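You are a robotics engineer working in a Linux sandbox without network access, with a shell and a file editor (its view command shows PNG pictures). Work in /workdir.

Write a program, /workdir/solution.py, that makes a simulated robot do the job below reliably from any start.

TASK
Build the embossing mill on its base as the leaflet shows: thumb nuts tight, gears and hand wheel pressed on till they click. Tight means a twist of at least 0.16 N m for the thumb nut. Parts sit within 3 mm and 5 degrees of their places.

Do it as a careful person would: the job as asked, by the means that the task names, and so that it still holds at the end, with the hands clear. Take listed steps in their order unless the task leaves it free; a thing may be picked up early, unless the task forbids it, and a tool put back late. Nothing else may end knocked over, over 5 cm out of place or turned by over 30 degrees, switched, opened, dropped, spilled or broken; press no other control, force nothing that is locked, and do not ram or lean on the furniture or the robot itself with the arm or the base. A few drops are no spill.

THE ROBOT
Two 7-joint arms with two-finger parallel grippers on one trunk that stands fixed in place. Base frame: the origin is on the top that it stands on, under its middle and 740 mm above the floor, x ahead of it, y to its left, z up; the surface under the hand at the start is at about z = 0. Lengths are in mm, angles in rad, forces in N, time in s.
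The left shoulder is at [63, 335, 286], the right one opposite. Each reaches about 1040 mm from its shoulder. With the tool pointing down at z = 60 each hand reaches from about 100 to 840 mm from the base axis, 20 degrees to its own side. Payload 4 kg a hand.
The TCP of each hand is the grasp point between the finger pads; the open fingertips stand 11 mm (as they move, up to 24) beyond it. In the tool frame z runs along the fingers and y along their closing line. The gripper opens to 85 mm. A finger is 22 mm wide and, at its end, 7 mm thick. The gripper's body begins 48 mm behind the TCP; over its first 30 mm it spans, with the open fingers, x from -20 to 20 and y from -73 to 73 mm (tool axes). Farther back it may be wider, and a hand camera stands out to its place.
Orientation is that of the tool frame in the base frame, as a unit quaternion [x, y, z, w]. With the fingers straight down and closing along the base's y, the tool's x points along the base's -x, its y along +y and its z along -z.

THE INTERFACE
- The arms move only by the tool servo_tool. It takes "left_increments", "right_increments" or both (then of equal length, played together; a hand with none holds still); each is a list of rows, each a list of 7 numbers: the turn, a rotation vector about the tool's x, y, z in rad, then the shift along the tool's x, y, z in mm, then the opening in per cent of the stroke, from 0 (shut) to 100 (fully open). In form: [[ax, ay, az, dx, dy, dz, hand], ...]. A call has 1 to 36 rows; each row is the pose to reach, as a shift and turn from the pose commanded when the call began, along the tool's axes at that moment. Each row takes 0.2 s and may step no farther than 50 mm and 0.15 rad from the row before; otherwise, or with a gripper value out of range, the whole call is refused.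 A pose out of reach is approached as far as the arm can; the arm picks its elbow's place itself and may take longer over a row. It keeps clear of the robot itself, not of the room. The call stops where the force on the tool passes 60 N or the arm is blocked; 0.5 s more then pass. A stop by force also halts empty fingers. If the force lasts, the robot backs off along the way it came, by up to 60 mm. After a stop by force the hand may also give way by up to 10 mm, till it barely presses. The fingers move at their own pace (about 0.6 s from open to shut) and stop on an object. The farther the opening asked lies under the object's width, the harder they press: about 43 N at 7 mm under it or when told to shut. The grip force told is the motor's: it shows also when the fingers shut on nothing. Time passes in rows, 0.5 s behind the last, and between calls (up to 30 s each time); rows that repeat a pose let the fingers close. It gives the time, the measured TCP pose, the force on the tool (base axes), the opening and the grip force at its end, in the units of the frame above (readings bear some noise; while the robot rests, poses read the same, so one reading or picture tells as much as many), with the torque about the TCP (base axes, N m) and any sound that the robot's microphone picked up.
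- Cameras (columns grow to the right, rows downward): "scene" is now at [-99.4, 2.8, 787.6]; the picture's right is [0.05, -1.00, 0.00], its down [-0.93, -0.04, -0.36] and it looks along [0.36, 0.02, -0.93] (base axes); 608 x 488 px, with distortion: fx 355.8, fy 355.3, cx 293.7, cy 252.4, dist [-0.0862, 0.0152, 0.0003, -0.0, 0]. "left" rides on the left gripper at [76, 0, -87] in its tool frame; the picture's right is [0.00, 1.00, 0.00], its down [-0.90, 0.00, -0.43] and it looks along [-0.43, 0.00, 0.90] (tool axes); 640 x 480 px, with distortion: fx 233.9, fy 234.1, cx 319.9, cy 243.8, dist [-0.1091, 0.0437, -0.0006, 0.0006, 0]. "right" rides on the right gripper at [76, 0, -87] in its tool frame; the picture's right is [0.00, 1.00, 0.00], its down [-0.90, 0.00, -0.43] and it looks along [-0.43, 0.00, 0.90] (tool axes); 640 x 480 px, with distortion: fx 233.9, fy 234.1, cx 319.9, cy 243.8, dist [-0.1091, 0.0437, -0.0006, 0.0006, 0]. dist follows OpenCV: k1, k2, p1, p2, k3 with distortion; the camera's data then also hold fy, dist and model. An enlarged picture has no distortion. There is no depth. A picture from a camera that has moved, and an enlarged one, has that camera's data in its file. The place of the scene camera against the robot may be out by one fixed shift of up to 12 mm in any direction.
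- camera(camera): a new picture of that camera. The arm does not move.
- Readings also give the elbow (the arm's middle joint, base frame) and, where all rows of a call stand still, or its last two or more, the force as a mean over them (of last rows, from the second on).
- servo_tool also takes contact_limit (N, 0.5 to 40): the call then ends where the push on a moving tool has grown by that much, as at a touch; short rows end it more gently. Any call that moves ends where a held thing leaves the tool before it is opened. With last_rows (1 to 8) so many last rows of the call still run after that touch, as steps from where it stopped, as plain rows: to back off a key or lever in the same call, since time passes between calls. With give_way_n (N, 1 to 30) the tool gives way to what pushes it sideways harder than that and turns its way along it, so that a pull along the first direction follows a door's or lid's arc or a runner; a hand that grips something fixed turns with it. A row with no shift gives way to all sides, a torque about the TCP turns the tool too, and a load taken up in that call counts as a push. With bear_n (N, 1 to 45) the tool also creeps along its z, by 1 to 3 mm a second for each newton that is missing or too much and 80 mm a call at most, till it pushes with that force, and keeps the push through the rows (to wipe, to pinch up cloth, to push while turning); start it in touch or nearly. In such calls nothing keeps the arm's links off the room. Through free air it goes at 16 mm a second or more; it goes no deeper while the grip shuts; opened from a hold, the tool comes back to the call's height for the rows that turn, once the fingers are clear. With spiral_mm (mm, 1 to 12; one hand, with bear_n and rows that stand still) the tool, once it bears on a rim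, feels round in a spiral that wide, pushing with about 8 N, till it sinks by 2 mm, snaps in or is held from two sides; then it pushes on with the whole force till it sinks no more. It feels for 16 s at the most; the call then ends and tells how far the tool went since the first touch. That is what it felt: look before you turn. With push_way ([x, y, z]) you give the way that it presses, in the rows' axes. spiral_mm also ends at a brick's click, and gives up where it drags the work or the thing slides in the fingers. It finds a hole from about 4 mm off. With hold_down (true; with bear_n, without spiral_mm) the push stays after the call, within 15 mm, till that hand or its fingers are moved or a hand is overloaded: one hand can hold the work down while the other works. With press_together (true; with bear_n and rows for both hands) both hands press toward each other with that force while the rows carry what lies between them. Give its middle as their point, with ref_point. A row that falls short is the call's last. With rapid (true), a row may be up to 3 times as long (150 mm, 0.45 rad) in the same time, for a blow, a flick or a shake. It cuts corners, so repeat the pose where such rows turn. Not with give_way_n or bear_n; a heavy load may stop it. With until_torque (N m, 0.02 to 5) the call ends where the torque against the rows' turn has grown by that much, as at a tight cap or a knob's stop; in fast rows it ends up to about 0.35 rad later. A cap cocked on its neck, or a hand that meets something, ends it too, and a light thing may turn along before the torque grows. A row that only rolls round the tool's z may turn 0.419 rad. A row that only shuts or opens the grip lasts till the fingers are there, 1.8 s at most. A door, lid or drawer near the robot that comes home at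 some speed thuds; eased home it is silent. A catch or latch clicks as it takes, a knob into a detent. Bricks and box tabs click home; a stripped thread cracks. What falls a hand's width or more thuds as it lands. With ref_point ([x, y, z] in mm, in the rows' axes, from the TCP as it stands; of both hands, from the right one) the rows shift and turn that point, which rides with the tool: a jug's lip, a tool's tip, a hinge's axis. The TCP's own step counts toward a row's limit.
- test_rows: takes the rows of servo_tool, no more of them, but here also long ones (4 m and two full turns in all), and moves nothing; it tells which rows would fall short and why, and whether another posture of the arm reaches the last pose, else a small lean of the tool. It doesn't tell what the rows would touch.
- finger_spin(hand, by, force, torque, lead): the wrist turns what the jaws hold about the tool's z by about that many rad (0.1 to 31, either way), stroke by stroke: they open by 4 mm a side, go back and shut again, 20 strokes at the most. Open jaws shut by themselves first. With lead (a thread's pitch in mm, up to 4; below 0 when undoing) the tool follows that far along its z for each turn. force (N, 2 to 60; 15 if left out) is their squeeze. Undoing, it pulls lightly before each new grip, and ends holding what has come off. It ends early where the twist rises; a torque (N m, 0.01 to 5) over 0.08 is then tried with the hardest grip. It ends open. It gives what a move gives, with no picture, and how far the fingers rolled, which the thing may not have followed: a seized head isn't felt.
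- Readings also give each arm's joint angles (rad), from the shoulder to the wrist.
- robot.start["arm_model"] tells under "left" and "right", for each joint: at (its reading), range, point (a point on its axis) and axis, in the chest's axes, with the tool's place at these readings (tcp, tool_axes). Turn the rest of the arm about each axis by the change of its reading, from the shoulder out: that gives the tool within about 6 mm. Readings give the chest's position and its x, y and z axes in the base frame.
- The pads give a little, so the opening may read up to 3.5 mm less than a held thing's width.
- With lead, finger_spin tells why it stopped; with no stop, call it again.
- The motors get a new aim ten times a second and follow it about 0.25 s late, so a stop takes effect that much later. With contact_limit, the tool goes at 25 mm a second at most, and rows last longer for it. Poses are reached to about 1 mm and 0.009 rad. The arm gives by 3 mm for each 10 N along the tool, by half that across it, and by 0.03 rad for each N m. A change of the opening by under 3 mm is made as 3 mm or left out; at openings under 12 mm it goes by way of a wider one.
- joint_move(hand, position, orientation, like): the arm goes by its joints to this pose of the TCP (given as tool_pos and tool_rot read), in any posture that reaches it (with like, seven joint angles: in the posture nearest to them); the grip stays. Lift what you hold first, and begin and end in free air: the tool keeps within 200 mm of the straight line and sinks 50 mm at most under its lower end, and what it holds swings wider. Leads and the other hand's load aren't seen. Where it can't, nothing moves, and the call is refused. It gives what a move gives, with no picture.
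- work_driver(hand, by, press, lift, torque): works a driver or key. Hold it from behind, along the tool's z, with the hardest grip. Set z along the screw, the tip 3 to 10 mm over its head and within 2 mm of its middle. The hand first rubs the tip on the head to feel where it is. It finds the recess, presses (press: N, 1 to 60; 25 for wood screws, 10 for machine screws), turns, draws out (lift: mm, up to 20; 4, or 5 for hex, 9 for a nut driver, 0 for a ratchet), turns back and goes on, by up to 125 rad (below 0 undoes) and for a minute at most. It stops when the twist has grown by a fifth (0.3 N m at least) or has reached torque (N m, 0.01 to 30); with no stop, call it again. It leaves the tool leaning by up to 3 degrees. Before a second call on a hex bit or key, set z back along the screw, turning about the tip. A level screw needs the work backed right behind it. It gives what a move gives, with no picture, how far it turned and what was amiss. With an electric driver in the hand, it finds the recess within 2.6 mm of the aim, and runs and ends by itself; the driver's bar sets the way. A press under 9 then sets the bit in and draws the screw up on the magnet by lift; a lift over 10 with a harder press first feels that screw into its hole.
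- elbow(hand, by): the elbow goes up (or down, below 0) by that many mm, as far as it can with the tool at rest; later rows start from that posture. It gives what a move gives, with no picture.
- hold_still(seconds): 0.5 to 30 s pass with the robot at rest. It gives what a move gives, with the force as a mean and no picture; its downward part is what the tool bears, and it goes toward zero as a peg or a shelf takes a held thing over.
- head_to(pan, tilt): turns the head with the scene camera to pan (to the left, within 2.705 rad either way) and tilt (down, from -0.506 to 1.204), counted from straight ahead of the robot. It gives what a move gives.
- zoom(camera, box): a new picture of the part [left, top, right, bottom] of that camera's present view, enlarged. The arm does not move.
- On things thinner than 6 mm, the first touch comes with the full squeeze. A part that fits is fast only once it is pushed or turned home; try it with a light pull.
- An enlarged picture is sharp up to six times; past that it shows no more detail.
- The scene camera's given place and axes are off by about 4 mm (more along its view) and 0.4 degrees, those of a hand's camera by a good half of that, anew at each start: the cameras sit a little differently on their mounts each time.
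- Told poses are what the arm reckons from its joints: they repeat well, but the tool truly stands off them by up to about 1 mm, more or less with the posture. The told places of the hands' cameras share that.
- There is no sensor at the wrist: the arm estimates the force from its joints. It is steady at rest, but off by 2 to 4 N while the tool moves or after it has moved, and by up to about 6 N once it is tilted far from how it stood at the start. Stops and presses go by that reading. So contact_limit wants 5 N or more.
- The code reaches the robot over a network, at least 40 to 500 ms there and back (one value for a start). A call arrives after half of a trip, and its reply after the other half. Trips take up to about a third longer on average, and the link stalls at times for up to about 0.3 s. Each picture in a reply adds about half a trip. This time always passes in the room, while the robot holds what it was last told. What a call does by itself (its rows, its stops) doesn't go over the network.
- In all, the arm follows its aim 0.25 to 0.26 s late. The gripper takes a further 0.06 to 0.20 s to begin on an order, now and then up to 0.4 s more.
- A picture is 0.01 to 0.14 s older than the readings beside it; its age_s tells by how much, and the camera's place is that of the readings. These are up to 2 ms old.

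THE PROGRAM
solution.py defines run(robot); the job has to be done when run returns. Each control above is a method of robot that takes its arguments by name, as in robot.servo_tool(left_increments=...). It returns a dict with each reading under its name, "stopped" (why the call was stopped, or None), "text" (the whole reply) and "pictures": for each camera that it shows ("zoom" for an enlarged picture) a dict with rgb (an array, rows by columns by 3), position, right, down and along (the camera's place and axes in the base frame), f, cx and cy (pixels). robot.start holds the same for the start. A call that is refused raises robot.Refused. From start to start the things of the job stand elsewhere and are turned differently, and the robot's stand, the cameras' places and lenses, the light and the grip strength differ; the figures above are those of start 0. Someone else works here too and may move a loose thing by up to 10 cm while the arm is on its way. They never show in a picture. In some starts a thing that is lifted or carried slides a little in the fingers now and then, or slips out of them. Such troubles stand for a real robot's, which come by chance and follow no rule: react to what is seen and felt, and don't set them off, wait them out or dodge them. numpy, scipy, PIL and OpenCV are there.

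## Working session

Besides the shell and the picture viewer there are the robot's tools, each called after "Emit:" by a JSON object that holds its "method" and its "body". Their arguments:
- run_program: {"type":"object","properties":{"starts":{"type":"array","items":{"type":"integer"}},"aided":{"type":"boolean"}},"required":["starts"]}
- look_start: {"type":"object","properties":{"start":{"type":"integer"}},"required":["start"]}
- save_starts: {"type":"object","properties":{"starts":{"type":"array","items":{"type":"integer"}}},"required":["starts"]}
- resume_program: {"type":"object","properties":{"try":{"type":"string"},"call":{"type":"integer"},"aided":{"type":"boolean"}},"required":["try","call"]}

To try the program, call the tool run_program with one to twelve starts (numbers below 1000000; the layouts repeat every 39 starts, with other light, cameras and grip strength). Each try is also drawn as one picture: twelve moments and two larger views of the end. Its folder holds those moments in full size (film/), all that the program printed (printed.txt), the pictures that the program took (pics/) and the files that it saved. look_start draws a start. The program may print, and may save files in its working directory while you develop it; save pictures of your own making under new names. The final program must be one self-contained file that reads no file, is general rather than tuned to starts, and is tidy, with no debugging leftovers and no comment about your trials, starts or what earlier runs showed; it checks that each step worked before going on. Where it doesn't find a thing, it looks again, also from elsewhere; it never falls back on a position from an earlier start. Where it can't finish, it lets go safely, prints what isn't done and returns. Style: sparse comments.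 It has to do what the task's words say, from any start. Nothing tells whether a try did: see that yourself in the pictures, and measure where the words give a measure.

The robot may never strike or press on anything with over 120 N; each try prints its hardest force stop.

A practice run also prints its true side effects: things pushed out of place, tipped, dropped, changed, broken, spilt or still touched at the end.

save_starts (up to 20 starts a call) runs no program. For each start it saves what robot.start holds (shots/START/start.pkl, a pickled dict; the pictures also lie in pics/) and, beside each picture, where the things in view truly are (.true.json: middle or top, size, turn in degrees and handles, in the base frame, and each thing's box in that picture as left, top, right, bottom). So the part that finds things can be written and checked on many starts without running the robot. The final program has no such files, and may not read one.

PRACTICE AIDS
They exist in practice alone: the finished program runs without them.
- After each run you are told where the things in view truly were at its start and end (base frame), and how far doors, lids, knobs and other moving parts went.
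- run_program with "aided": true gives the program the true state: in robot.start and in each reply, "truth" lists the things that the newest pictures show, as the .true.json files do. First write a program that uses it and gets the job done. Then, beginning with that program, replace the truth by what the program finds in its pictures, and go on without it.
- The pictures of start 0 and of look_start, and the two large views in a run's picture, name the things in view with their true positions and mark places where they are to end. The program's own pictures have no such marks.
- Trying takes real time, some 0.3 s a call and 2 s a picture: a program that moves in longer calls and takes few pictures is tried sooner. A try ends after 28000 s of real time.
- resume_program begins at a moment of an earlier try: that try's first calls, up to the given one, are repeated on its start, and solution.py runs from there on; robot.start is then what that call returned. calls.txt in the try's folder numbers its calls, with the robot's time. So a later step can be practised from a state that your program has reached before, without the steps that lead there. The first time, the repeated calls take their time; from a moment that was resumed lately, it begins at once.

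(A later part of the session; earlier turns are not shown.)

```bash
cd /workdir && cat src/50_arm.py src/60_world.py
```

```text
# ---------------------------------------------------------------- the robot's build

def fingertip(gap):
    """How far the fingers reach past the TCP at this opening."""
    return np.sqrt(57.5 ** 2 - (gap / 2 - 5.5) ** 2) - 33


@functools.lru_cache(None)
def hand_shape(gap, slim=False):
    """The hand with room to spare or, if slim, only what surely hides a held part from its camera."""
    g, tip = gap / 2, fingertip(gap)
    finger = [(11, (g, g + 7.5), (tip - 38, tip)), (7.5, (g, g + 13.5), (tip - 40, tip - 7)), (14, (g, g + 33), (tip - 60, tip - 40)),
              (19.5, (g if slim else min(g, 7 + g / 3), g + 13), (-80, tip - 43)), (14, (g, g / 2 + 53), (-66, tip - 56))]
    boxes = finger + [(x, (-b, -a), z) for x, (a, b), z in finger]
    if slim:
        return Shape([Solid(*box, edged=False) for box in boxes + [(20, 42, (-95, -60))]])
    boxes += [(20, 42, (-95, -48)), (14, 69, (-98, -56 - g / 4)), (30, 38, (-95, -79)), ((-58, -30), 20, (-122, -79)),
              ((62, 102), 16, (-120, -89)), ((30, 90), 12, (-122, -104)), ((30, 86), 46, (-172, -141))]
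    return Shape([Solid(*box, edged=False) for box in boxes] + [rod(39, (-150, -95), edged=False), rod(47, (-175, -141), edged=False)])


COLUMN = Shape([rod(48, (0, 240), edged=False), rod(66, (230, 335), edged=False), Solid((-72, 0), 44, (0, 90), edged=False)])


def mast(pan):
    T = turn(Z * pan)
    return [(block(47, 47, (0, 100), 2), T), (block((-75, 82), 28, (92, 118)), T), (block((-200, -50), 70, (650, 850)), T),
            strut(carry(T, (-10, 0, 100)), carry(T, (-138, 0, 660)), 32)]


def zyz(R):
    """Both sets of angles about z, y and z that make up each rotation."""
    a = np.c_[np.arctan2(R[:, 1, 2], R[:, 0, 2]), np.arccos(np.clip(R[:, 2, 2], -1, 1)), np.arctan2(R[:, 2, 1], -R[:, 2, 0])]
    return a, a * (1, -1, 1) + (pi, 0, pi)


class Chain:
    """An arm's kinematics; joint angles come in rows."""

    def __init__(self, model, chest):
        self.at, (self.lo, self.hi) = np.array(model['at']), np.array(model['range']).T
        self.point, axis = carry(chest, model['point']), unit(np.array(model['axis'])) @ chest[:3, :3].T
        self.axis, self.cross = axis, np.array([np.cross(np.eye(3), a) for a in axis])
        self.tool = chest @ frame(Rotation.from_matrix(np.array(model['tool_axes']).T).as_matrix(), model['tcp'])
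        upright, P, A = (a[0] for a in self.fk(np.zeros(7)))
        self.upright, self.sign = upright[:3, :3], np.sign(A.sum(1))
        self.shoulder = np.r_[P[0, :2], P[1, 2]]
        self.upper, self.fore, self.hand = P[3, 2] - P[1, 2], P[5, 2] - P[3, 2], upright[2, 3] - P[5, 2]

    def fk(self, q):
        q = np.atleast_2d(q) - self.at
        steps = np.eye(3) + np.sin(q)[..., None, None] * self.cross + (1 - np.cos(q))[..., None, None] * (self.cross @ self.cross)
        R, t, P, A = np.eye(3), 0, np.empty((len(q), 7, 3)), np.empty((len(q), 7, 3))
        for i in range(7):
            P[:, i], A[:, i] = R @ self.point[i] + t, R @ self.axis[i]
            R = R @ steps[:, i]
            t = P[:, i] - R @ self.point[i]
        T = np.tile(np.eye(4), (len(q), 1, 1))
        T[:, :3, :3], T[:, :3, 3] = R, t
        return T @ self.tool, P, A

    def reach(self, q, goal, steps=2):
        """The nearest joint angles for the goal, which is how the arm itself follows a row, and the miss that is left."""
        for k in range(steps + 1):
            T, P, A = self.fk(q)
            R = goal[:3, :3] @ T[:, :3, :3].transpose(0, 2, 1)
            miss = np.hstack([(goal[:3, 3] - T[:, :3, 3]) / 300, (R[:, [2, 0, 1], [1, 2, 0]] - R[:, [1, 2, 0], [2, 0, 1]]) / 2])
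            if k == steps:
                return q, 300 * norm(miss, axis=1)
            arms, i, j = (T[:, None, :3, 3] - P) / 300, [1, 2, 0], [2, 0, 1]
            J = np.concatenate([A[..., i] * arms[..., j] - A[..., j] * arms[..., i], A], 2)
            step = (J @ np.linalg.solve(J.transpose(0, 2, 1) @ J + 1e-4 * np.eye(6), miss[..., None]))[..., 0]
            q = q + step * np.minimum(1, 0.5 / (np.abs(step).max(1, keepdims=True) + 1e-9))

    def follow(self, q, poses):
        """Joint angles along the poses, for each of the first postures; nan from where the arm cannot follow."""
        track = [np.atleast_2d(q)]
        alive = np.ones(len(track[0]), bool)
        for pose in poses:
            q = np.full_like(track[0], np.nan)
            if alive.any():
                ahead, miss = self.reach(track[-1][alive], pose)
                good = (miss < 1.5) & self.within(ahead) & (np.abs(ahead - track[-1][alive]).max(1) < 0.6)
                alive[alive] = good
                q[alive] = ahead[good]
            track.append(q)
        return np.stack(track, 1)

    def within(self, q):
        return ((q > self.lo + 0.05) & (q < self.hi - 0.05)).all(-1) & (q[..., 3] > 0.3)

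    def postures(self, goal):
        """Joint angles for the goal with the elbow up or swung aside."""
        wrist = goal[:3, 3] - self.hand * goal[:3, 2] - self.shoulder
        bend = (wrist @ wrist - self.upper ** 2 - self.fore ** 2) / (2 * self.upper * self.fore)
        if not np.cos(self.hi[3]) < bend < 0.97:
            return np.zeros((0, 7))
        bend = np.arccos(bend)
        lean = np.arctan2(norm(wrist[:2]), wrist[2]) - np.arctan2(self.fore * np.sin(bend), self.upper + self.fore * np.cos(bend))
        swings = np.array([0, 0.2, -0.2, 0.45, -0.45, 0.75, -0.75, 1.1, -1.1])
        upper = Rotation.from_rotvec(np.outer(swings, unit(wrist))) * Rotation.from_euler('ZY', [np.arctan2(wrist[1], wrist[0]), lean])
        fore = (upper * Rotation.from_rotvec(Y * bend)).inv().as_matrix() @ goal[:3, :3] @ self.upright.T
        q = np.vstack([np.c_[a, np.full(len(a), bend), b] for a in zyz(upper.as_matrix()) for b in zyz(fore)]) * self.sign
        q = (q + pi) % (2 * pi) - pi
        q, miss = self.reach(q[(np.abs(q[:, 2]) < 2.2) & (np.abs(q[:, 4]) < 2.2)], goal)
        return q[(miss < 1) & self.within(q)]

    def clearance(self, q, obstacles):
        """The room that is left round the links, up to 60 mm, for joint angles of any shape."""
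        T, P, _ = self.fk(np.nan_to_num(q.reshape(-1, 7)))
        joints = np.stack([P[:, 1], P[:, 3], P[:, 5], P[:, 6]], 1)
        along = np.r_[np.linspace(0.4, 1, 5), np.linspace(1.15, 2, 7), np.linspace(2.3, 2.9, 3)]
        link, part = np.minimum(along.astype(int), 2), (along - np.minimum(along.astype(int), 2))[:, None]
        points = joints[:, link] * (1 - part) + joints[:, link + 1] * part
        room = np.minimum(distances(points, obstacles, 110), points[..., 2]).min(1) - 50
        own = norm(points[:, 7:] - np.clip(points[:, 7:], self.shoulder * (1, 1, 0), self.shoulder), axis=2).min(1) - 105
        return np.where(np.isnan(q[..., 0]), -1, np.minimum(room, own).reshape(q.shape[:-1]))

    def swing(self, q):
        """How far the elbow is swung from its highest place."""
        P = self.fk(q)[1]
        along = P[:, 5] - P[:, 1]
        return np.arccos(np.clip((unit(np.cross(along, P[:, 3] - P[:, 1])) * unit(np.cross(along, Z))).sum(1), -1, 1))

    def awkward(self, q):
        return self.swing(q) + np.maximum(np.abs(q) - (2.5, 1.8, 1.5, 2.35, 1.3, 1.85, 2.3), 0) @ (1, 1, 0.5, 2, 1, 2, 1)

    def column(self):
        return COLUMN, shift(self.shoulder * (1, 1, 0))

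    def stood_up(self):
        return [self.column(), strut(self.shoulder, self.shoulder + (-45, 0, 470), 60)]

    def links(self, q):
        P = self.fk(q)[1][0]
        return [strut(P[1], P[3] + 45 * unit(P[3] - P[1]), 58), strut(P[3], P[5] + 40 * unit(P[5] - P[3]), 52), strut(P[5], P[6], 47)]


def line(start, *ends, step=48.0):
    """Poses along straight moves from start through the ends, as rows may take them."""
    poses = []
    for end in ends:
        n = max(apart(start, end) / step, angle(start, end) / 0.14)
        n = int(np.ceil(n - 1e-4))
        poses += [between(start, end, k / n) for k in range(1, n + 1)]
        start = end
    return poses


def upright(yaw, tilt=0.0):
    """The tool pointing down, its fingers swung by tilt to the camera's side."""
    return turn(Z * yaw) @ turn(Y * (pi + tilt))


# ---------------------------------------------------------------- what stands where

class Thing:
    def __init__(self, kind, pose, eye=None):
        self.kind, self.pose, self.eye = kind, pose, eye
        self.seat, self.score = None, 0.0

    @property
    def body(self):
        return self.kind.shape, self.pose

    @property
    def middle(self):
        return carry(self.pose, self.kind.shape.mid)

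    @property
    def points(self):
        return carry(self.pose, self.kind.shape.skin)

    def surround(self, scale):
        return self.middle + scale * (carry(self.pose, self.kind.shape.corners) - self.middle)

    def overlap(self, bodies):
        return -distances(np.vstack([self.points, self.middle]), bodies, 1).min()

    def in_line_with(self, other):
        """The share of this thing's picture that the other one covers, in front of it or behind."""
        beyond = self.eye + 2 * (self.points[::5] - self.eye)
        return other.kind.shape.hides(carry(inv(other.pose), beyond), carry(inv(other.pose), self.eye), 0).mean()


def lying(views, kind, pose, spread, others=()):
    """The pose of a thing on the bench, moved onto its edges."""
    reaches = [r for r in (6, 4, 2.5) if r <= spread] + [2, 1.5, 1, 0.7]
    return fit_pose(views, kind.shape, pose, [spread, spread, 0.6, 0.003, 0.003, 0.15], reaches, others=others)


def base_in(view, guess):
    """The base's pose by one view alone, and how well it fits."""
    found = []
    for way in (0 * X, X, -X, Y, -Y):
        pose = fit_pose([view], BASE.shape, guess @ shift(7 * way), [10, 10, 4, 0.008, 0.008, 0.02], [9, 7, 5, 4, 3, 2, 1.5, 1, 0.6])
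        found.append((edge_score(view, BASE.shape, pose)[0], pose))
    return max(found, key=lambda f: f[0])


def hand_eye(views, mill):
    """The correction of the camera's seat and the base's pose that bring the views to agree, if three of them do."""
    start = shift(*mill[:2, 3], 0) @ turn(Z * rotvec(mill)[2])
    sigma = np.array([12, 12, 0.4, 0.001, 0.001, 0.03, 3, 3, 4, 0.006, 0.006, 0.006])

    def expected(view, x):
        return view.told @ inv(nudge(x[6:])) @ inv(view.told) @ start @ nudge(x[:6])

    def miss(view, pose, x):
        local, change = carry(inv(view.told) @ pose, 40 * Z), inv(view.told) @ pose @ inv(expected(view, x)) @ view.told
        return np.r_[(carry(change, local) - local) / (0.6, 0.6, 0.8), rotvec(change) / 0.002]

    seen = [(view, *base_in(view, start)) for view in views]
    good = [(view, pose) for view, score, pose in seen if score > max(0.45, 0.8 * max(s[1] for s in seen))]
    x = sigma * least_squares(lambda u: np.concatenate([u] + [miss(*g, u * sigma) for g in good]), 0 * sigma, loss='soft_l1', f_scale=2).x
    if sum(np.abs(miss(*g, x)).max() < 4 for g in good) >= 3:
        return nudge(x[6:]), start @ nudge(x[:6])


class World:
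    def __init__(self, pan):
        self.mast, self.room, self.furniture, self.things, self.upset = mast(pan), [], [], [], set()
        self.mill, self.bench = np.eye(4), np.array([[-300, -800], [900, 800]])

    def over_bench(self, points, margin=0.0):
        local = carry(inv(self.mill), points)[..., :2]
        return ((local > self.bench[0] + margin) & (local < self.bench[1] - margin)).all(-1)

    @property
    def loose(self):
        return [t for t in self.things if t.seat is None]

    @property
    def built(self):
        return [(BASE.shape, self.mill)] + [t.body for t in self.things if t.seat is not None]

    def spots(self, step, margin):
        return carry(self.mill, [(x, y, 10) for x in spaced(*self.bench[:, 0] + (margin, -margin), step)
                                 for y in spaced(*self.bench[:, 1] + (margin, -margin), step)])

    def known(self, kind):
        return [t for t in self.loose if t.kind is kind]

    def forget(self, thing):
        self.things = [t for t in self.things if t is not thing]

    def wanted(self, kind):
        return sum(len(seats) for k, seats in STEPS if k is kind) - sum(t.kind is kind and t.seat is not None for t in self.things)

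    def obstacles(self, but=None):
        return self.room + self.mast + self.furniture + [(BASE.shape, self.mill)] + [t.body for t in self.things if t is not but]

    def find_base(self, view):
        colours = Colours(view, self.over_bench)
        found = []
        for _, pose in colours.matches(BASE, np.eye(4), 300 * X, 500)[:4]:
            pose = fit_pose([view], BASE.shape, pose, [8, 8, 8, 0.005, 0.005, 0.1], [8, 6, 4, 3, 2])
            found.append((colours.score(BASE, pose)[0] + edge_score(view, BASE.shape, pose)[0], pose))
        score, pose = max(found, key=lambda f: f[0], default=(0, None))
        if score < 0.8:
            raise Trouble('the base is not to be seen')
        return pose

    def face_triangle(self, views):
        patch = (TRIANGLE + TRIANGLE.mean(0)) / 2
        redness = [max(shades(v.sample(v.project(carry(self.mill @ T, patch))[None]))[..., 1].mean() for v in views) for T in HALF_TURN]
        self.mill = self.mill @ HALF_TURN[int(np.argmax(redness))]

    def find_room(self, view):
        """The bench's edges, the walls behind it and beside the gears, and the leaflet that leans behind the mill."""
        self.bench = np.array([[-500, -900], [700, 900]])
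        colours = Colours(view, self.over_bench)
        blue = cv2.erode(np.uint8((colours.fits['bench'] * colours.free(0)) > 0.8), np.ones((3, 3), np.uint8))
        _, labels, stats, _ = cv2.connectedComponentsWithStats(blue)
        rows, columns = np.nonzero(np.isin(labels, 1 + np.flatnonzero(stats[1:, 4] > 0.15 * stats[1:, 4].max())))
        spots = carry(inv(self.mill), view.ground(np.c_[columns, rows], self.mill[2, 3]))[:, :2]
        self.set_room(np.percentile(spots, [0.15, 99.85], axis=0) + [[-5], [5]])
        rim = np.array([(0, y, 0) for y in spaced(-205, 205, 10)] + [(0, y, z) for y in (-210, 210) for z in spaced(5, 125, 6)])
        out = np.where(rim[:, 2:] == 0, -Z, np.sign(rim[:, 1:2]) * Y)
        known = colours.free(0)
        bare = colours.fits['bench'] * known + 0.5 * (1 - known)

        def contrast(T):
            pixels = np.float32(view.project(carry(T, [rim + 6 * out, rim - 6 * out])))
            return np.subtract(*cv2.remap(bare, pixels, None, cv2.INTER_LINEAR).mean(1))

        places = [self.mill @ shift(x, y, 0) @ turn(Y * pi / 6) for x in range(200, 320, 4) for y in range(-160, 161, 4)]
        self.furniture = [(LEAFLET, max(places, key=contrast))]

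    def set_room(self, bench):
        self.bench = (front, right), (back, left) = bench
        walls = [((back, back + 500), 2000, 2000), (2000, (right - 500, right), 2000)]
        next_bench = [((200, back), (left + 40, 2000), (0, 290)), ((front, back), (left + 20, 2000), (0, 60))]
        self.room = [(block(*bounds), self.mill) for bounds in walls + next_bench]

    def guesses(self, colours, kind, near, reach):
        """Poses worth a closer fit; a kind that has been upset may lie any way up."""
        rests = kind.rests if kind in self.upset else kind.rests[:1]
        for rest in rests:
            for _, pose in colours.matches(kind, rest, near, reach)[:self.wanted(kind) + 2]:
                middle = shift(carry(pose, kind.shape.mid))
                yield from [middle @ T @ inv(middle) @ pose for T in HALF_TURN] if kind.rest_of(rest) else [pose @ T for T in kind.lookalikes]
        yield from (t.pose for t in self.known(kind))

    def candidates(self, view, near, reach):
        colours, found = Colours(view, functools.partial(self.over_bench, margin=8)), []
        fixed = self.furniture + self.mast[:1] + self.built
        for kind in (k for k, _ in STEPS if self.wanted(k)):
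            for guess in self.guesses(colours, kind, near, reach):
                if norm((carry(guess, kind.shape.mid) - near)[:2]) > reach or np.less(colours.score(kind, guess), (0.15, 0.3)).any():
                    continue
                poses = [lying([view], kind, guess, 4)]
                if kind in self.upset and reach < 300:
                    poses.append(fit_pose([view], kind.shape, poses[0], [4, 4, 4, 0.1, 0.1, 0.1], [6, 5, 4, 3, 2.5, 2, 1.5, 1, 0.7]))
                for askew, pose in enumerate(poses):
                    thing = Thing(kind, pose, view.eye)
                    (colour, share), (edges, _) = colours.score(kind, pose), edge_score(view, *thing.body)
                    thing.score = (colour + edges) * min(1, 0.4 + 0.7 * share) - 0.2 * askew - 0.03 * (kind.rest_of(pose) > 0)
                    if colour > 0.3 and edges > 0.3 and thing.overlap(fixed) < 4.4 and thing.points[:, 2].min() > -3:
                        found.append(thing)
        stale = [t for t in self.loose if norm((t.middle - near)[:2]) < reach - 10 and colours.score(t.kind, t.pose)[1] > 0.7]
        return found, stale

    def update(self, views, near, reach):
        """Takes in the loose things that the views show within reach of a place."""
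        results = [self.candidates(view, near, reach) for view in views]
        seen = []
        for thing in sorted((t for found, _ in results for t in found), key=lambda t: -t.score):
            room = sum(t.kind is thing.kind for t in seen) < self.wanted(thing.kind)
            clear = thing.score > (1.1 if thing.kind.rest_of(thing.pose) else 0.85)
            if room and clear and thing.overlap([t.body for t in seen]) < 3 and all(thing.in_line_with(t) < 0.6 for t in seen):
                seen.append(thing)
        stale = [t for _, gone in results for t in gone]
        keep = [t for t in self.things if t.seat is not None or (t not in stale and t.overlap([s.body for s in seen]) < 3)]
        self.things = keep + seen
        return seen
```

```bash
cd /workdir && cat src/70_motion.py src/80_plan.py
```

```text
# ---------------------------------------------------------------- moving and looking

LINK_ROOM, TRAVEL_ROOM, RELEASE_SPARE = 12.0, 15.0, 7.0


class Slipped(Trouble):
    """The held part has left the fingers."""


class Link:
    """The robot, its newest readings and the clicks heard so far."""

    def __init__(self, robot):
        self.robot, self.readings, self.clicks = robot, dict(robot.start), 0

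    def __call__(self, control, **arguments):
        try:
            reply = getattr(self.robot, control)(**{k: np.asarray(v).tolist() for k, v in arguments.items()})
        except self.robot.Refused as refusal:
            raise Trouble(f'{control} was refused: {refusal}')
        self.readings.update(reply)
        self.clicks += any(word in str(reply.get('heard')) for word in ('click', 'snap'))
        return reply


class Camera:
    def __init__(self, link, name):
        picture = link.readings['pictures'][name]
        self.link, self.name, self.mount, self.correction = link, name, camera_frame(picture), np.eye(4)
        self.matrix = np.array([[picture['f'], 0, picture['cx']], [0, picture['fy'], picture['cy']], [0, 0, 1]])
        self.dist, self.size = np.array(picture['dist']), np.array(picture['rgb'].shape[1::-1])

    def view(self, points=None, blockers=(), carrier=np.eye(4)):
        """An enlarged picture that takes in the points as far as it can, or the whole field."""
        lo, hi = np.zeros(2), self.size
        if points is not None:
            local = carry(inv(carrier @ self.mount), points)
            local[:, 2] = np.maximum(local[:, 2], 0.55 * norm(local[:, :2], axis=1))
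            pixels = cv2.projectPoints(local, 0 * Z, 0 * Z, self.matrix, self.dist)[0][:, 0]
            lo, hi = np.clip([pixels.min(0), pixels.max(0)], 0, self.size)
            extent = self.size * np.clip(((hi - lo) / self.size).max(), 1 / 6, 1)
            lo = np.clip((lo + hi - extent) / 2, 0, self.size - extent)
            hi = lo + extent
        picture = self.link('zoom', camera=self.name, box=np.r_[lo, hi].astype(int))['pictures']['zoom']
        return View(picture, self.correction, blockers)


def round_about(centre, radius):
    angles = spaced(0, 2 * pi, 0.5)
    return centre + radius * np.c_[np.cos(angles), np.sin(angles), 0 * angles]


def raised(pose, level):
    return shift(0, 0, max(0.0, level - pose[2, 3])) @ pose


def sweep_room(points, poses, obstacles, limit):
    """The least distance from the obstacles and from the bench top, for points that ride along the poses."""
    cloud = np.vstack([carry(T, points) for T in poses])
    return distances(cloud, obstacles, limit).min(), cloud[:, 2].min()


class Arm:
    def __init__(self, link, side, world):
        start = link.readings
        self.link, self.side, self.world, self.other = link, side, world, None
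        self.chain = Chain(start['arm_model'][side], frame(np.array(start['chest axes']).T, start['chest position']))
        self.camera = Camera(link, side)
        self.camera.mount = inv(self.tool) @ self.camera.mount
        self.opening, self.load, self.held, self.parked, self.setbacks = 85.0, None, None, False, []

    def read(self, what):
        return np.array(self.link.readings[f'{self.side}_{what}'])

    @property
    def tool(self):
        return frame(Rotation.from_quat(self.read('tool_rot')).as_matrix(), self.read('tool_pos'))

    @property
    def q(self):
        return self.read('joint angles')

    @property
    def gap(self):
        return float(np.clip(self.read('finger_gap'), 0, 85))

    def bodies(self):
        return [self.chain.column(), *self.chain.links(self.q), (hand_shape(round(self.gap)), self.tool)]

    def obstacles(self, but=None, whole=True):
        """What this arm has to keep off; unless whole, the other arm is taken to be parked."""
        return self.world.obstacles(but or self.load) + (self.other.bodies() if whole else self.other.chain.stood_up())

    def look(self, points, mill=True):
        blockers = self.bodies() + self.other.bodies() + self.world.mast + self.world.furniture + self.world.built * mill
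        return self.camera.view(points, blockers, self.tool)

    def viewpoint(self, target, turned, distance):
        pose = shift(target) @ turned
        return pose @ shift(-self.camera.mount[:3, 3] - distance * unit(Z - 0.25 * X))

    def play(self, poses, opening=None, settle=0, **options):
        """Runs through the poses; tells whether the last was reached. Only with options may the arm stop early."""
        self.opening, self.parked = self.opening if opening is None else min(opening, 85.0), False
        ahead = list(poses) or [self.tool]
        goal = ahead[-1]
        ahead += [goal] * settle
        while ahead:
            batch, ahead = ahead[:36], ahead[36:]
            steps = [inv(self.tool) @ T for T in batch]
            rows = [np.r_[rotvec(T), T[:3, 3], max(self.opening, 0) / 0.85] for T in steps]
            stopped = self.link('servo_tool', **{f'{self.side}_increments': rows}, **options)['stopped']
            self.check_load()
            if self.load is None and 'left the tool' in str(stopped):
                # What the fingertips only pushed on counts as held, so its parting ends the call.
                rest = batch[int(np.argmin([apart(self.tool, T) + 300 * angle(self.tool, T) for T in batch])):] + ahead
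                ahead, stopped = line(self.tool, rest[0]) + rest[1:], None
            elif stopped:
                break
        reached = apart(self.tool, goal) < 4 and angle(self.tool, goal) < 0.04
        if not reached and not options and (stopped or not self.straight(goal, settle=1, contact_limit=20)):
            raise Trouble(f'the {self.side} arm fell short: {stopped}')
        return reached and not stopped

    def check_load(self):
        if self.load is not None:
            self.load.pose = self.tool @ self.held
            if self.gap < self.opening + 3.5:
                name, self.load = self.load.kind.name, None
                raise Slipped(f'the {name} left the fingers')

    def straight(self, *ends, step=45.0, **options):
        return self.play(line(self.tool, *ends, step=step), **options)

    def grip(self, opening):
        self.play([], opening, contact_limit=40)

    def let_go(self, away):
        self.load = None
        self.grip(self.gap + RELEASE_SPARE)
        self.straight(shift(away) @ self.tool, settle=1)

    def sight_load(self):
        """Finds how the part sits in the fingers, in which it may have slid or turned; tells how well it is seen."""
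        kind, tool, pose, found = self.load.kind, self.tool, self.load.pose, []
        view = self.camera.view(self.load.surround(1.3), [(hand_shape(round(self.gap), True), tool)] + self.world.built, tool)
        pads, sigma = tool @ shift(0, 0, 15), [4, 0.3, 4, 0.006, 0.08, 0.006, 0.1 if kind.round else 1e-4]
        starts = sorted(itertools.product((0, 6, -6, 12, -12, 18, -18), (0, 7, -6), (0, 0.15, -0.15, 0.32, -0.32)), key=lambda s: norm(np.multiply(s, (1, 1, 45))))
        for tried, (dx, dz, pivot) in enumerate(starts, 1):
            for look in kind.lookalikes if kind.round else HALF_TURN[:1]:
                def poses(x):
                    return [pads @ nudge(x) @ shift(dx, 0, dz) @ turn(Y * pivot) @ inv(pads) @ pose @ look @ turn(Z * x[6])]

                fitted = poses(align([view], kind.detail, poses, sigma, [4.5, 3.5, 3, 2, 1.5, 1, 0.6][2 * (tried == 1):]))[0]
                slide = norm(carry(fitted, kind.shape.mid) - carry(pose, kind.shape.mid)) + 45 * norm(np.cross(fitted[:3, 2], pose[:3, 2]))
                score, share = edge_score(view, kind.detail, fitted)
                found.append((score * min(1, 0.4 + 0.75 * share) - 0.003 * slide, fitted))
            score, best = max(found, key=lambda f: f[0])
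            if score > {1: 0.78, 12: 0.7, 45: 0.62}.get(tried, 1):
                break
        if score > 0.4:
            self.load.pose, self.held = best, inv(tool) @ best
        return score

    def room(self, poses, gap):
        return min(sweep_room(hand_shape(round(gap)).skin[::3], poses, self.obstacles(whole=False) + [self.chain.column()], 25))

    def press(self, way, force, opening=None, **options):
        """Pushes along the way with the force; tells how far the tool got."""
        start = self.tool
        self.play([start] * 3, opening, bear_n=force, push_way=way @ start[:3, :3], **options)
        return (self.tool - start)[:3, 3] @ way

    def options(self, first, then, obstacles):
        """Postures at the first pose from which the arm can go straight on through the others, and what each costs."""
        q = self.chain.postures(first)
        if not len(q):
            return q, np.zeros(0)
        track = self.chain.follow(q, line(first, *then, step=60))
        room = self.chain.clearance(track, obstacles).min(1)
        free = room > LINK_ROOM
        return q[free], self.chain.awkward(track[free, -1]) + np.maximum(45 - room[free], 0) / 40

    def travel(self, goal, then=(), opening=None):
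        self.play(Router(self, goal, then, opening or self.gap).rows(), opening, settle=2)

    def park(self):
        """Stands the arm up, above the other one's work and out of the head's view."""
        inward = -np.sign(self.chain.shoulder[1])
        for bearing, lean in itertools.product((0.0, 0.5 * inward, -0.5 * inward), (-0.1, 0.1)):
            if not self.parked:
                q = np.r_[bearing * self.chain.sign[0], lean, 0, 0.9, 0, 1.2, np.clip(self.q[6], -2.2, 2.2)]
                goal = self.chain.fk(q)[0][0]
                if len(self.options(goal, [], self.obstacles())[0]):
                    self.travel(goal)
                    self.parked = True


class Router:
    """Finds rows up, over and down to a goal that keep the hand and the links free and leave the moves after it open."""

    def __init__(self, arm, goal, then, gap):
        self.arm, self.chain, self.goal, self.then = arm, arm.chain, goal, list(then)
        self.obstacles = arm.obstacles()
        self.solid = self.obstacles + [arm.chain.column()]
        self.hand = self.body = np.vstack([hand_shape(round(g)).skin[::5] for g in {arm.gap, gap}])
        if arm.load is not None:
            self.body = np.vstack([self.hand, carry(arm.held, arm.load.kind.shape.skin[::3])])
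        self.least = np.clip(arm.chain.clearance(arm.q, self.obstacles) - 2, -0.5, LINK_ROOM)

    def lifts(self, pose):
        """Poses straight above this one with the hand in the open, and what each costs."""
        found, below = [], pose
        least = min(sweep_room(self.hand, [pose], self.solid, 3)[0] - 2, 1)
        for level in [pose[2, 3]] + [z for z in (90, 120, 150, 200, 250, 320, 420) if z > pose[2, 3] + 10]:
            lifted = raised(pose, level)
            if sweep_room(self.hand, [below] + line(below, lifted, step=20), self.solid, 3)[0] < least:
                break
            room, lowest = sweep_room(self.body, [lifted], self.solid, 20)
            if min(room, lowest) > TRAVEL_ROOM:
                found.append(((level - pose[2, 3]) / 300 + max(70 - lowest, 0) / 25, lifted))
            below = lifted
        return found

    def leg(self, start, q, posture, end=None):
        """Rows that follow the tool as the joints go evenly to the posture; None where the hand would not be free."""
        steps = np.linspace(q, posture, 25)
        T = self.chain.fk(steps)[0]
        rows = np.r_[0, np.cumsum(np.maximum(apart(T[:-1], T[1:]) / 44, angle(T[:-1], T[1:]) / 0.13) + 1e-6)]
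        at = np.linspace(0, rows[-1], 2 * int(rows[-1]) + 3)
        T = self.chain.fk(np.stack([np.interp(at, rows, joint) for joint in steps.T], 1))[0]
        if min(sweep_room(self.body, T[1:-1], self.solid, 20)) > TRAVEL_ROOM - 1:
            return line(start, *T[2:-1:2], T[-1] if end is None else end)

    def follow(self, q, poses):
        track = self.chain.follow(q, poses)[0]
        if self.chain.clearance(track, self.obstacles).min() > self.least:
            return track[-1]

    def attempts(self, nodes, targets):
        """Pairs of a reached place and a target posture: the direct ones, then ones from ever new places on random detours."""
        def cost(node, target):
            return node[0] + target[0] + 0.3 * np.abs(target[1] - node[1]).max()

        yield from sorted(itertools.product(nodes, targets), key=lambda pair: cost(*pair))[:60]
        rng = np.random.default_rng(0)
        for _ in range(500):
            spent, q, start, rows = min((nodes[i] for i in rng.integers(len(nodes), size=2)), key=lambda n: n[0])
            toward = rng.uniform(0, 0.7) * (targets[rng.integers(len(targets))][1] - q)
            step = rng.uniform(0.4, 1.2) * rng.normal((0, -0.1, 0, -0.15, 0, 0.1, 0), (0.5, 0.25, 0.5, 0.25, 0.6, 0.5, 0.6))
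            leg = self.leg(start, q, np.clip(q + toward + step, self.chain.lo + 0.2, self.chain.hi - 0.2))
            q = self.follow(q, leg) if leg else None
            if q is not None:
                nodes.append((spent + len(leg) / 20, q, leg[-1], rows + leg))
                yield nodes[-1], min(targets, key=lambda target: cost(nodes[-1], target) + rng.uniform(0, 1.5))

    def rows(self):
        arm, chain, nodes, targets, found = self.arm, self.chain, [], [], []
        for cost, start in self.lifts(arm.tool):
            q = self.follow(arm.q, line(arm.tool, start))
            if q is not None:
                nodes.append((cost, q, start, line(arm.tool, start)))
        for cost, end in self.lifts(self.goal) if sweep_room(self.hand, [self.goal], self.solid, 3)[0] > 1 else ():
            targets += [(cost + more, q, end) for q, more in zip(*arm.options(end, [self.goal] + self.then, self.obstacles))]
        if not targets:
            raise Trouble(f'the {arm.side} hand has no room')
        for (spent, q, start, rows), (_, posture, end) in self.attempts(nodes or [(0, arm.q, arm.tool, [])], targets):
            leg = self.leg(start, q, posture, end)
            q = None if leg is None else self.follow(q, leg + line(end, self.goal) + line(self.goal, *self.then, step=60))
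            if q is not None:
                awkward, wanted = chain.awkward(np.array([q, posture]))
                found.append((awkward + (len(rows) + len(leg)) / 40, rows + leg + line(end, self.goal)))
                if awkward < wanted + 0.6 or len(found) > 5:
                    break
        if not found:
            raise Trouble(f'the {arm.side} arm has no free way')
        return min(found, key=lambda f: f[0])[1]


# ---------------------------------------------------------------- choosing a grasp

TILTS = np.radians([0, 10, -10, 20, -20, 29, -29, 37, -37, 45, -45, 53, -53])
SLIDES, BITES = np.array([0, 3, -3, 6, -6, 9, -9, 15, -15, 22, -22, 30, -30.0]), np.array([19, 14, 10, 6, 2.5])
LOOK_HEIGHT, HOVER = 85.0, 18.0
Grasp = collections.namedtuple('Grasp', 'cost pose width centred')
Plan = collections.namedtuple('Plan', 'cost arm thing grasp pick opening seat twin release')


def grasps(kind, pose, thorough):
    """Tool poses, in the part's own frame, that take it from above as it lies; the soundest first."""
    found, back, centre = [], inv(pose), carry(pose, kind.shape.mid)
    floor = max(0.0, carry(pose, kind.shape.corners)[:, 2].min()) + kind.bare
    for pinch in kind.pinches:
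        axis, points = pose[:3, :3] @ pinch.axis, carry(pose, pinch.points)
        if abs(axis[2]) > 0.35:
            continue
        middle, full = points.mean(0), None
        for tilt, y in itertools.product(TILTS, (axis, -axis)):
            z = unit(y * y[2] - Z)
            R = np.c_[np.cross(y, z), y, z] @ turn(Y * tilt)[:3, :3]
            u, _, w = ((points - middle) @ R).T
            under = np.abs(u - SLIDES[:, None]) < 10.6
            first = np.where(under, w, 1e3).min(1)
            lowest = middle[2] + SLIDES * R[2, 0] - 11 * abs(R[2, 0]) - (pinch.width / 2 + 14) * abs(R[2, 1]) - floor
            depth = np.minimum(first[:, None] + BITES, lowest[:, None] / -R[2, 2])
            held = under[:, None] & (w < depth[..., None])
            count = held.sum(-1)
            full = full or count[0, 2]
            mean_u, mean_w = (held @ v / np.maximum(count, 1) for v in (u, w))
            lever = (middle + mean_u[..., None] * R[:, 0] + mean_w[..., None] * R[:, 2] - centre) @ np.cross(y, z)
            cost = abs(tilt) + 1.5 * abs(axis[2]) + np.abs(lever) / 12 + np.abs(mean_u - SLIDES[:, None]) / 20
            cost += np.maximum(8 - (depth - mean_w), 0) / 8 + 1.5 * np.maximum(1 - count / max(full, 1), 0)
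            cost[(count < 0.3 * max(full, 1)) | (depth - mean_w < 1.8) | (np.diff(depth, prepend=np.inf) == 0)] = np.inf
            for i, j in np.argwhere(cost < min(cost.min() + 2.5 - 3 * min(abs(tilt), 0.7) + 9 * thorough, 9)):
                tool = frame(R, middle + SLIDES[i] * R[:, 0] + (depth[i, j] - fingertip(pinch.width)) * R[:, 2])
                found.append(Grasp(cost[i, j], back @ tool, pinch.width, tilt == 0 and i == 0))
    return sorted(found, key=lambda g: g.cost)


class Planner:
    """Weighs ways for one arm to bring one thing to one of several places."""

    def __init__(self, arm, thing, thorough=False):
        self.arm, self.thing, self.kind, self.thorough, self.known = arm, thing, thing.kind, thorough, {}
        self.obstacles = arm.obstacles(but=thing, whole=False)
        self.solid = self.obstacles + [arm.chain.column()]

    def remembered(self, function, pose, grain, *more):
        key = function.__name__, np.round(pose[:3] / (0.02, 0.02, 0.02, grain) + 0.013).astype(int).tobytes(), *more
            self.known[key] = function(pose, *more)

    def strain(self, pose, way):
        """The least cost of a posture that brings the tool down to the pose, the last stretch along the way."""
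        before = shift(way) @ pose
        costs = self.arm.options(raised(before, 120 if self.thorough else 200), [before, pose], self.obstacles)[1]
        setbacks = sum(apart(T, pose) < 40 and angle(T, pose) < 0.5 for T in self.arm.setbacks)
        return costs.min(initial=np.inf) + 1.5 * setbacks if setbacks < 3 else np.inf

    def room(self, poses, gap, more=()):
        room, lowest = sweep_room(hand_shape(round(gap)).skin, poses, self.solid + list(more), 8)
        return room if lowest > 0.5 else -1

    def pick(self, grasp):
        """The cost of taking the thing so, and the opening to come with."""
        tool = self.thing.pose @ grasp.pose
        cost = self.remembered(self.strain, tool, 25, (0, 0, LOOK_HEIGHT))
        if cost == np.inf:
            return cost, None
        best = np.inf, None
        for spare in (16, 8, 5) if self.thorough else (16, 8):
            gap = min(grasp.width + spare, 85)
            room = self.room([tool], gap)
            if room > 1.5 and self.room([shift(0, 0, h) @ tool for h in (0, 5, 10, 18)], gap, [self.thing.body]) > 1.5:
                room = min(room, self.room([shift(0, 0, h) @ tool for h in (10, 22, 36, 55, 80, 110)], gap))
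                if room > 1.5:
                    best = min(best, (cost + 0.2 * max(6 - room, 0) + (16 - spare) / 20, gap), key=lambda b: b[0])
                if room >= 6:
                    break
        return best

    def place(self, tool, width, axis, entry, drop):
        """The cost of leaving the thing with this pose of the tool, and how far short of it the fingers have to let go."""
        axis, gap = np.array(axis), width + RELEASE_SPARE
        strain = self.remembered(self.strain, tool, 25, tuple(np.round(axis * (entry + HOVER)))) if tool[2, 2] < 0.05 else np.inf
        if strain == np.inf or self.room([shift(axis * drop) @ tool], gap) < 1:
            return np.inf, None
        release = 0.0
        while (room := self.room([shift(axis * release) @ tool], gap)) < 1:
            release = min(drop, release + max(1.2 - room, 0.7))
        way = [shift(axis * h) @ tool for h in np.r_[np.arange(release + 8, entry, 16), entry + HOVER]]
        if self.room(way + [shift(0, 0, h) @ way[-1] for h in (25, 60, 110)], gap) < 1:
            return np.inf, None
        return strain + 0.06 * release + 0.1 * max(3 - room, 0), release

    def placing(self, grasp, seats, twins, entry, drop):
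        """The cheapest (cost, seat, twin, release) for a grasp."""
        best = np.inf, None, None, None
        for seat, twin in itertools.product(seats, twins):
            tool = seat @ twin @ grasp.pose
            cost, release = self.remembered(self.place, tool, 0.7, grasp.width, tuple(np.round(seat[:3, 2], 3)), entry, drop)
            cost += 0.3 * abs(tool[2, 1]) + 0.03 * angle(tool, self.thing.pose @ grasp.pose)
            if cost < best[0]:
                best = cost, seat, twin, release
        return best

    def plan(self, seats, twins, entry, drop, bound=np.inf, centred=False):
        best, now, enough = None, self.arm.tool, np.inf
        ups = np.array([(seat @ twin)[2, :3] for seat in seats for twin in twins])
        for grasp in grasps(self.kind, self.thing.pose, self.thorough):
            if grasp.cost >= min(bound, enough):
                break
            if not ((ups @ grasp.pose[:3, 2] < 0.05) & (np.abs(ups @ grasp.pose[:3, 1]) < 0.75)).any():
                continue
            tool = self.thing.pose @ grasp.pose
            cost = grasp.cost + 0.1 * angle(now, tool) * (not self.arm.parked)
            if cost >= bound or (centred and not grasp.centred) or self.remembered(self.strain, tool, 25, (0, 0, LOOK_HEIGHT)) == np.inf:
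                continue
            there, *where = self.placing(grasp, seats, twins, entry, drop)
            if cost + there < bound:
                here, opening = self.pick(grasp)
                if cost + there + here < bound:
                    best = Plan(cost + there + here, self.arm, self.thing, grasp, tool, opening, *where)
                    bound, enough = best.cost, min(enough, grasp.cost + 0.5)
        return best
```

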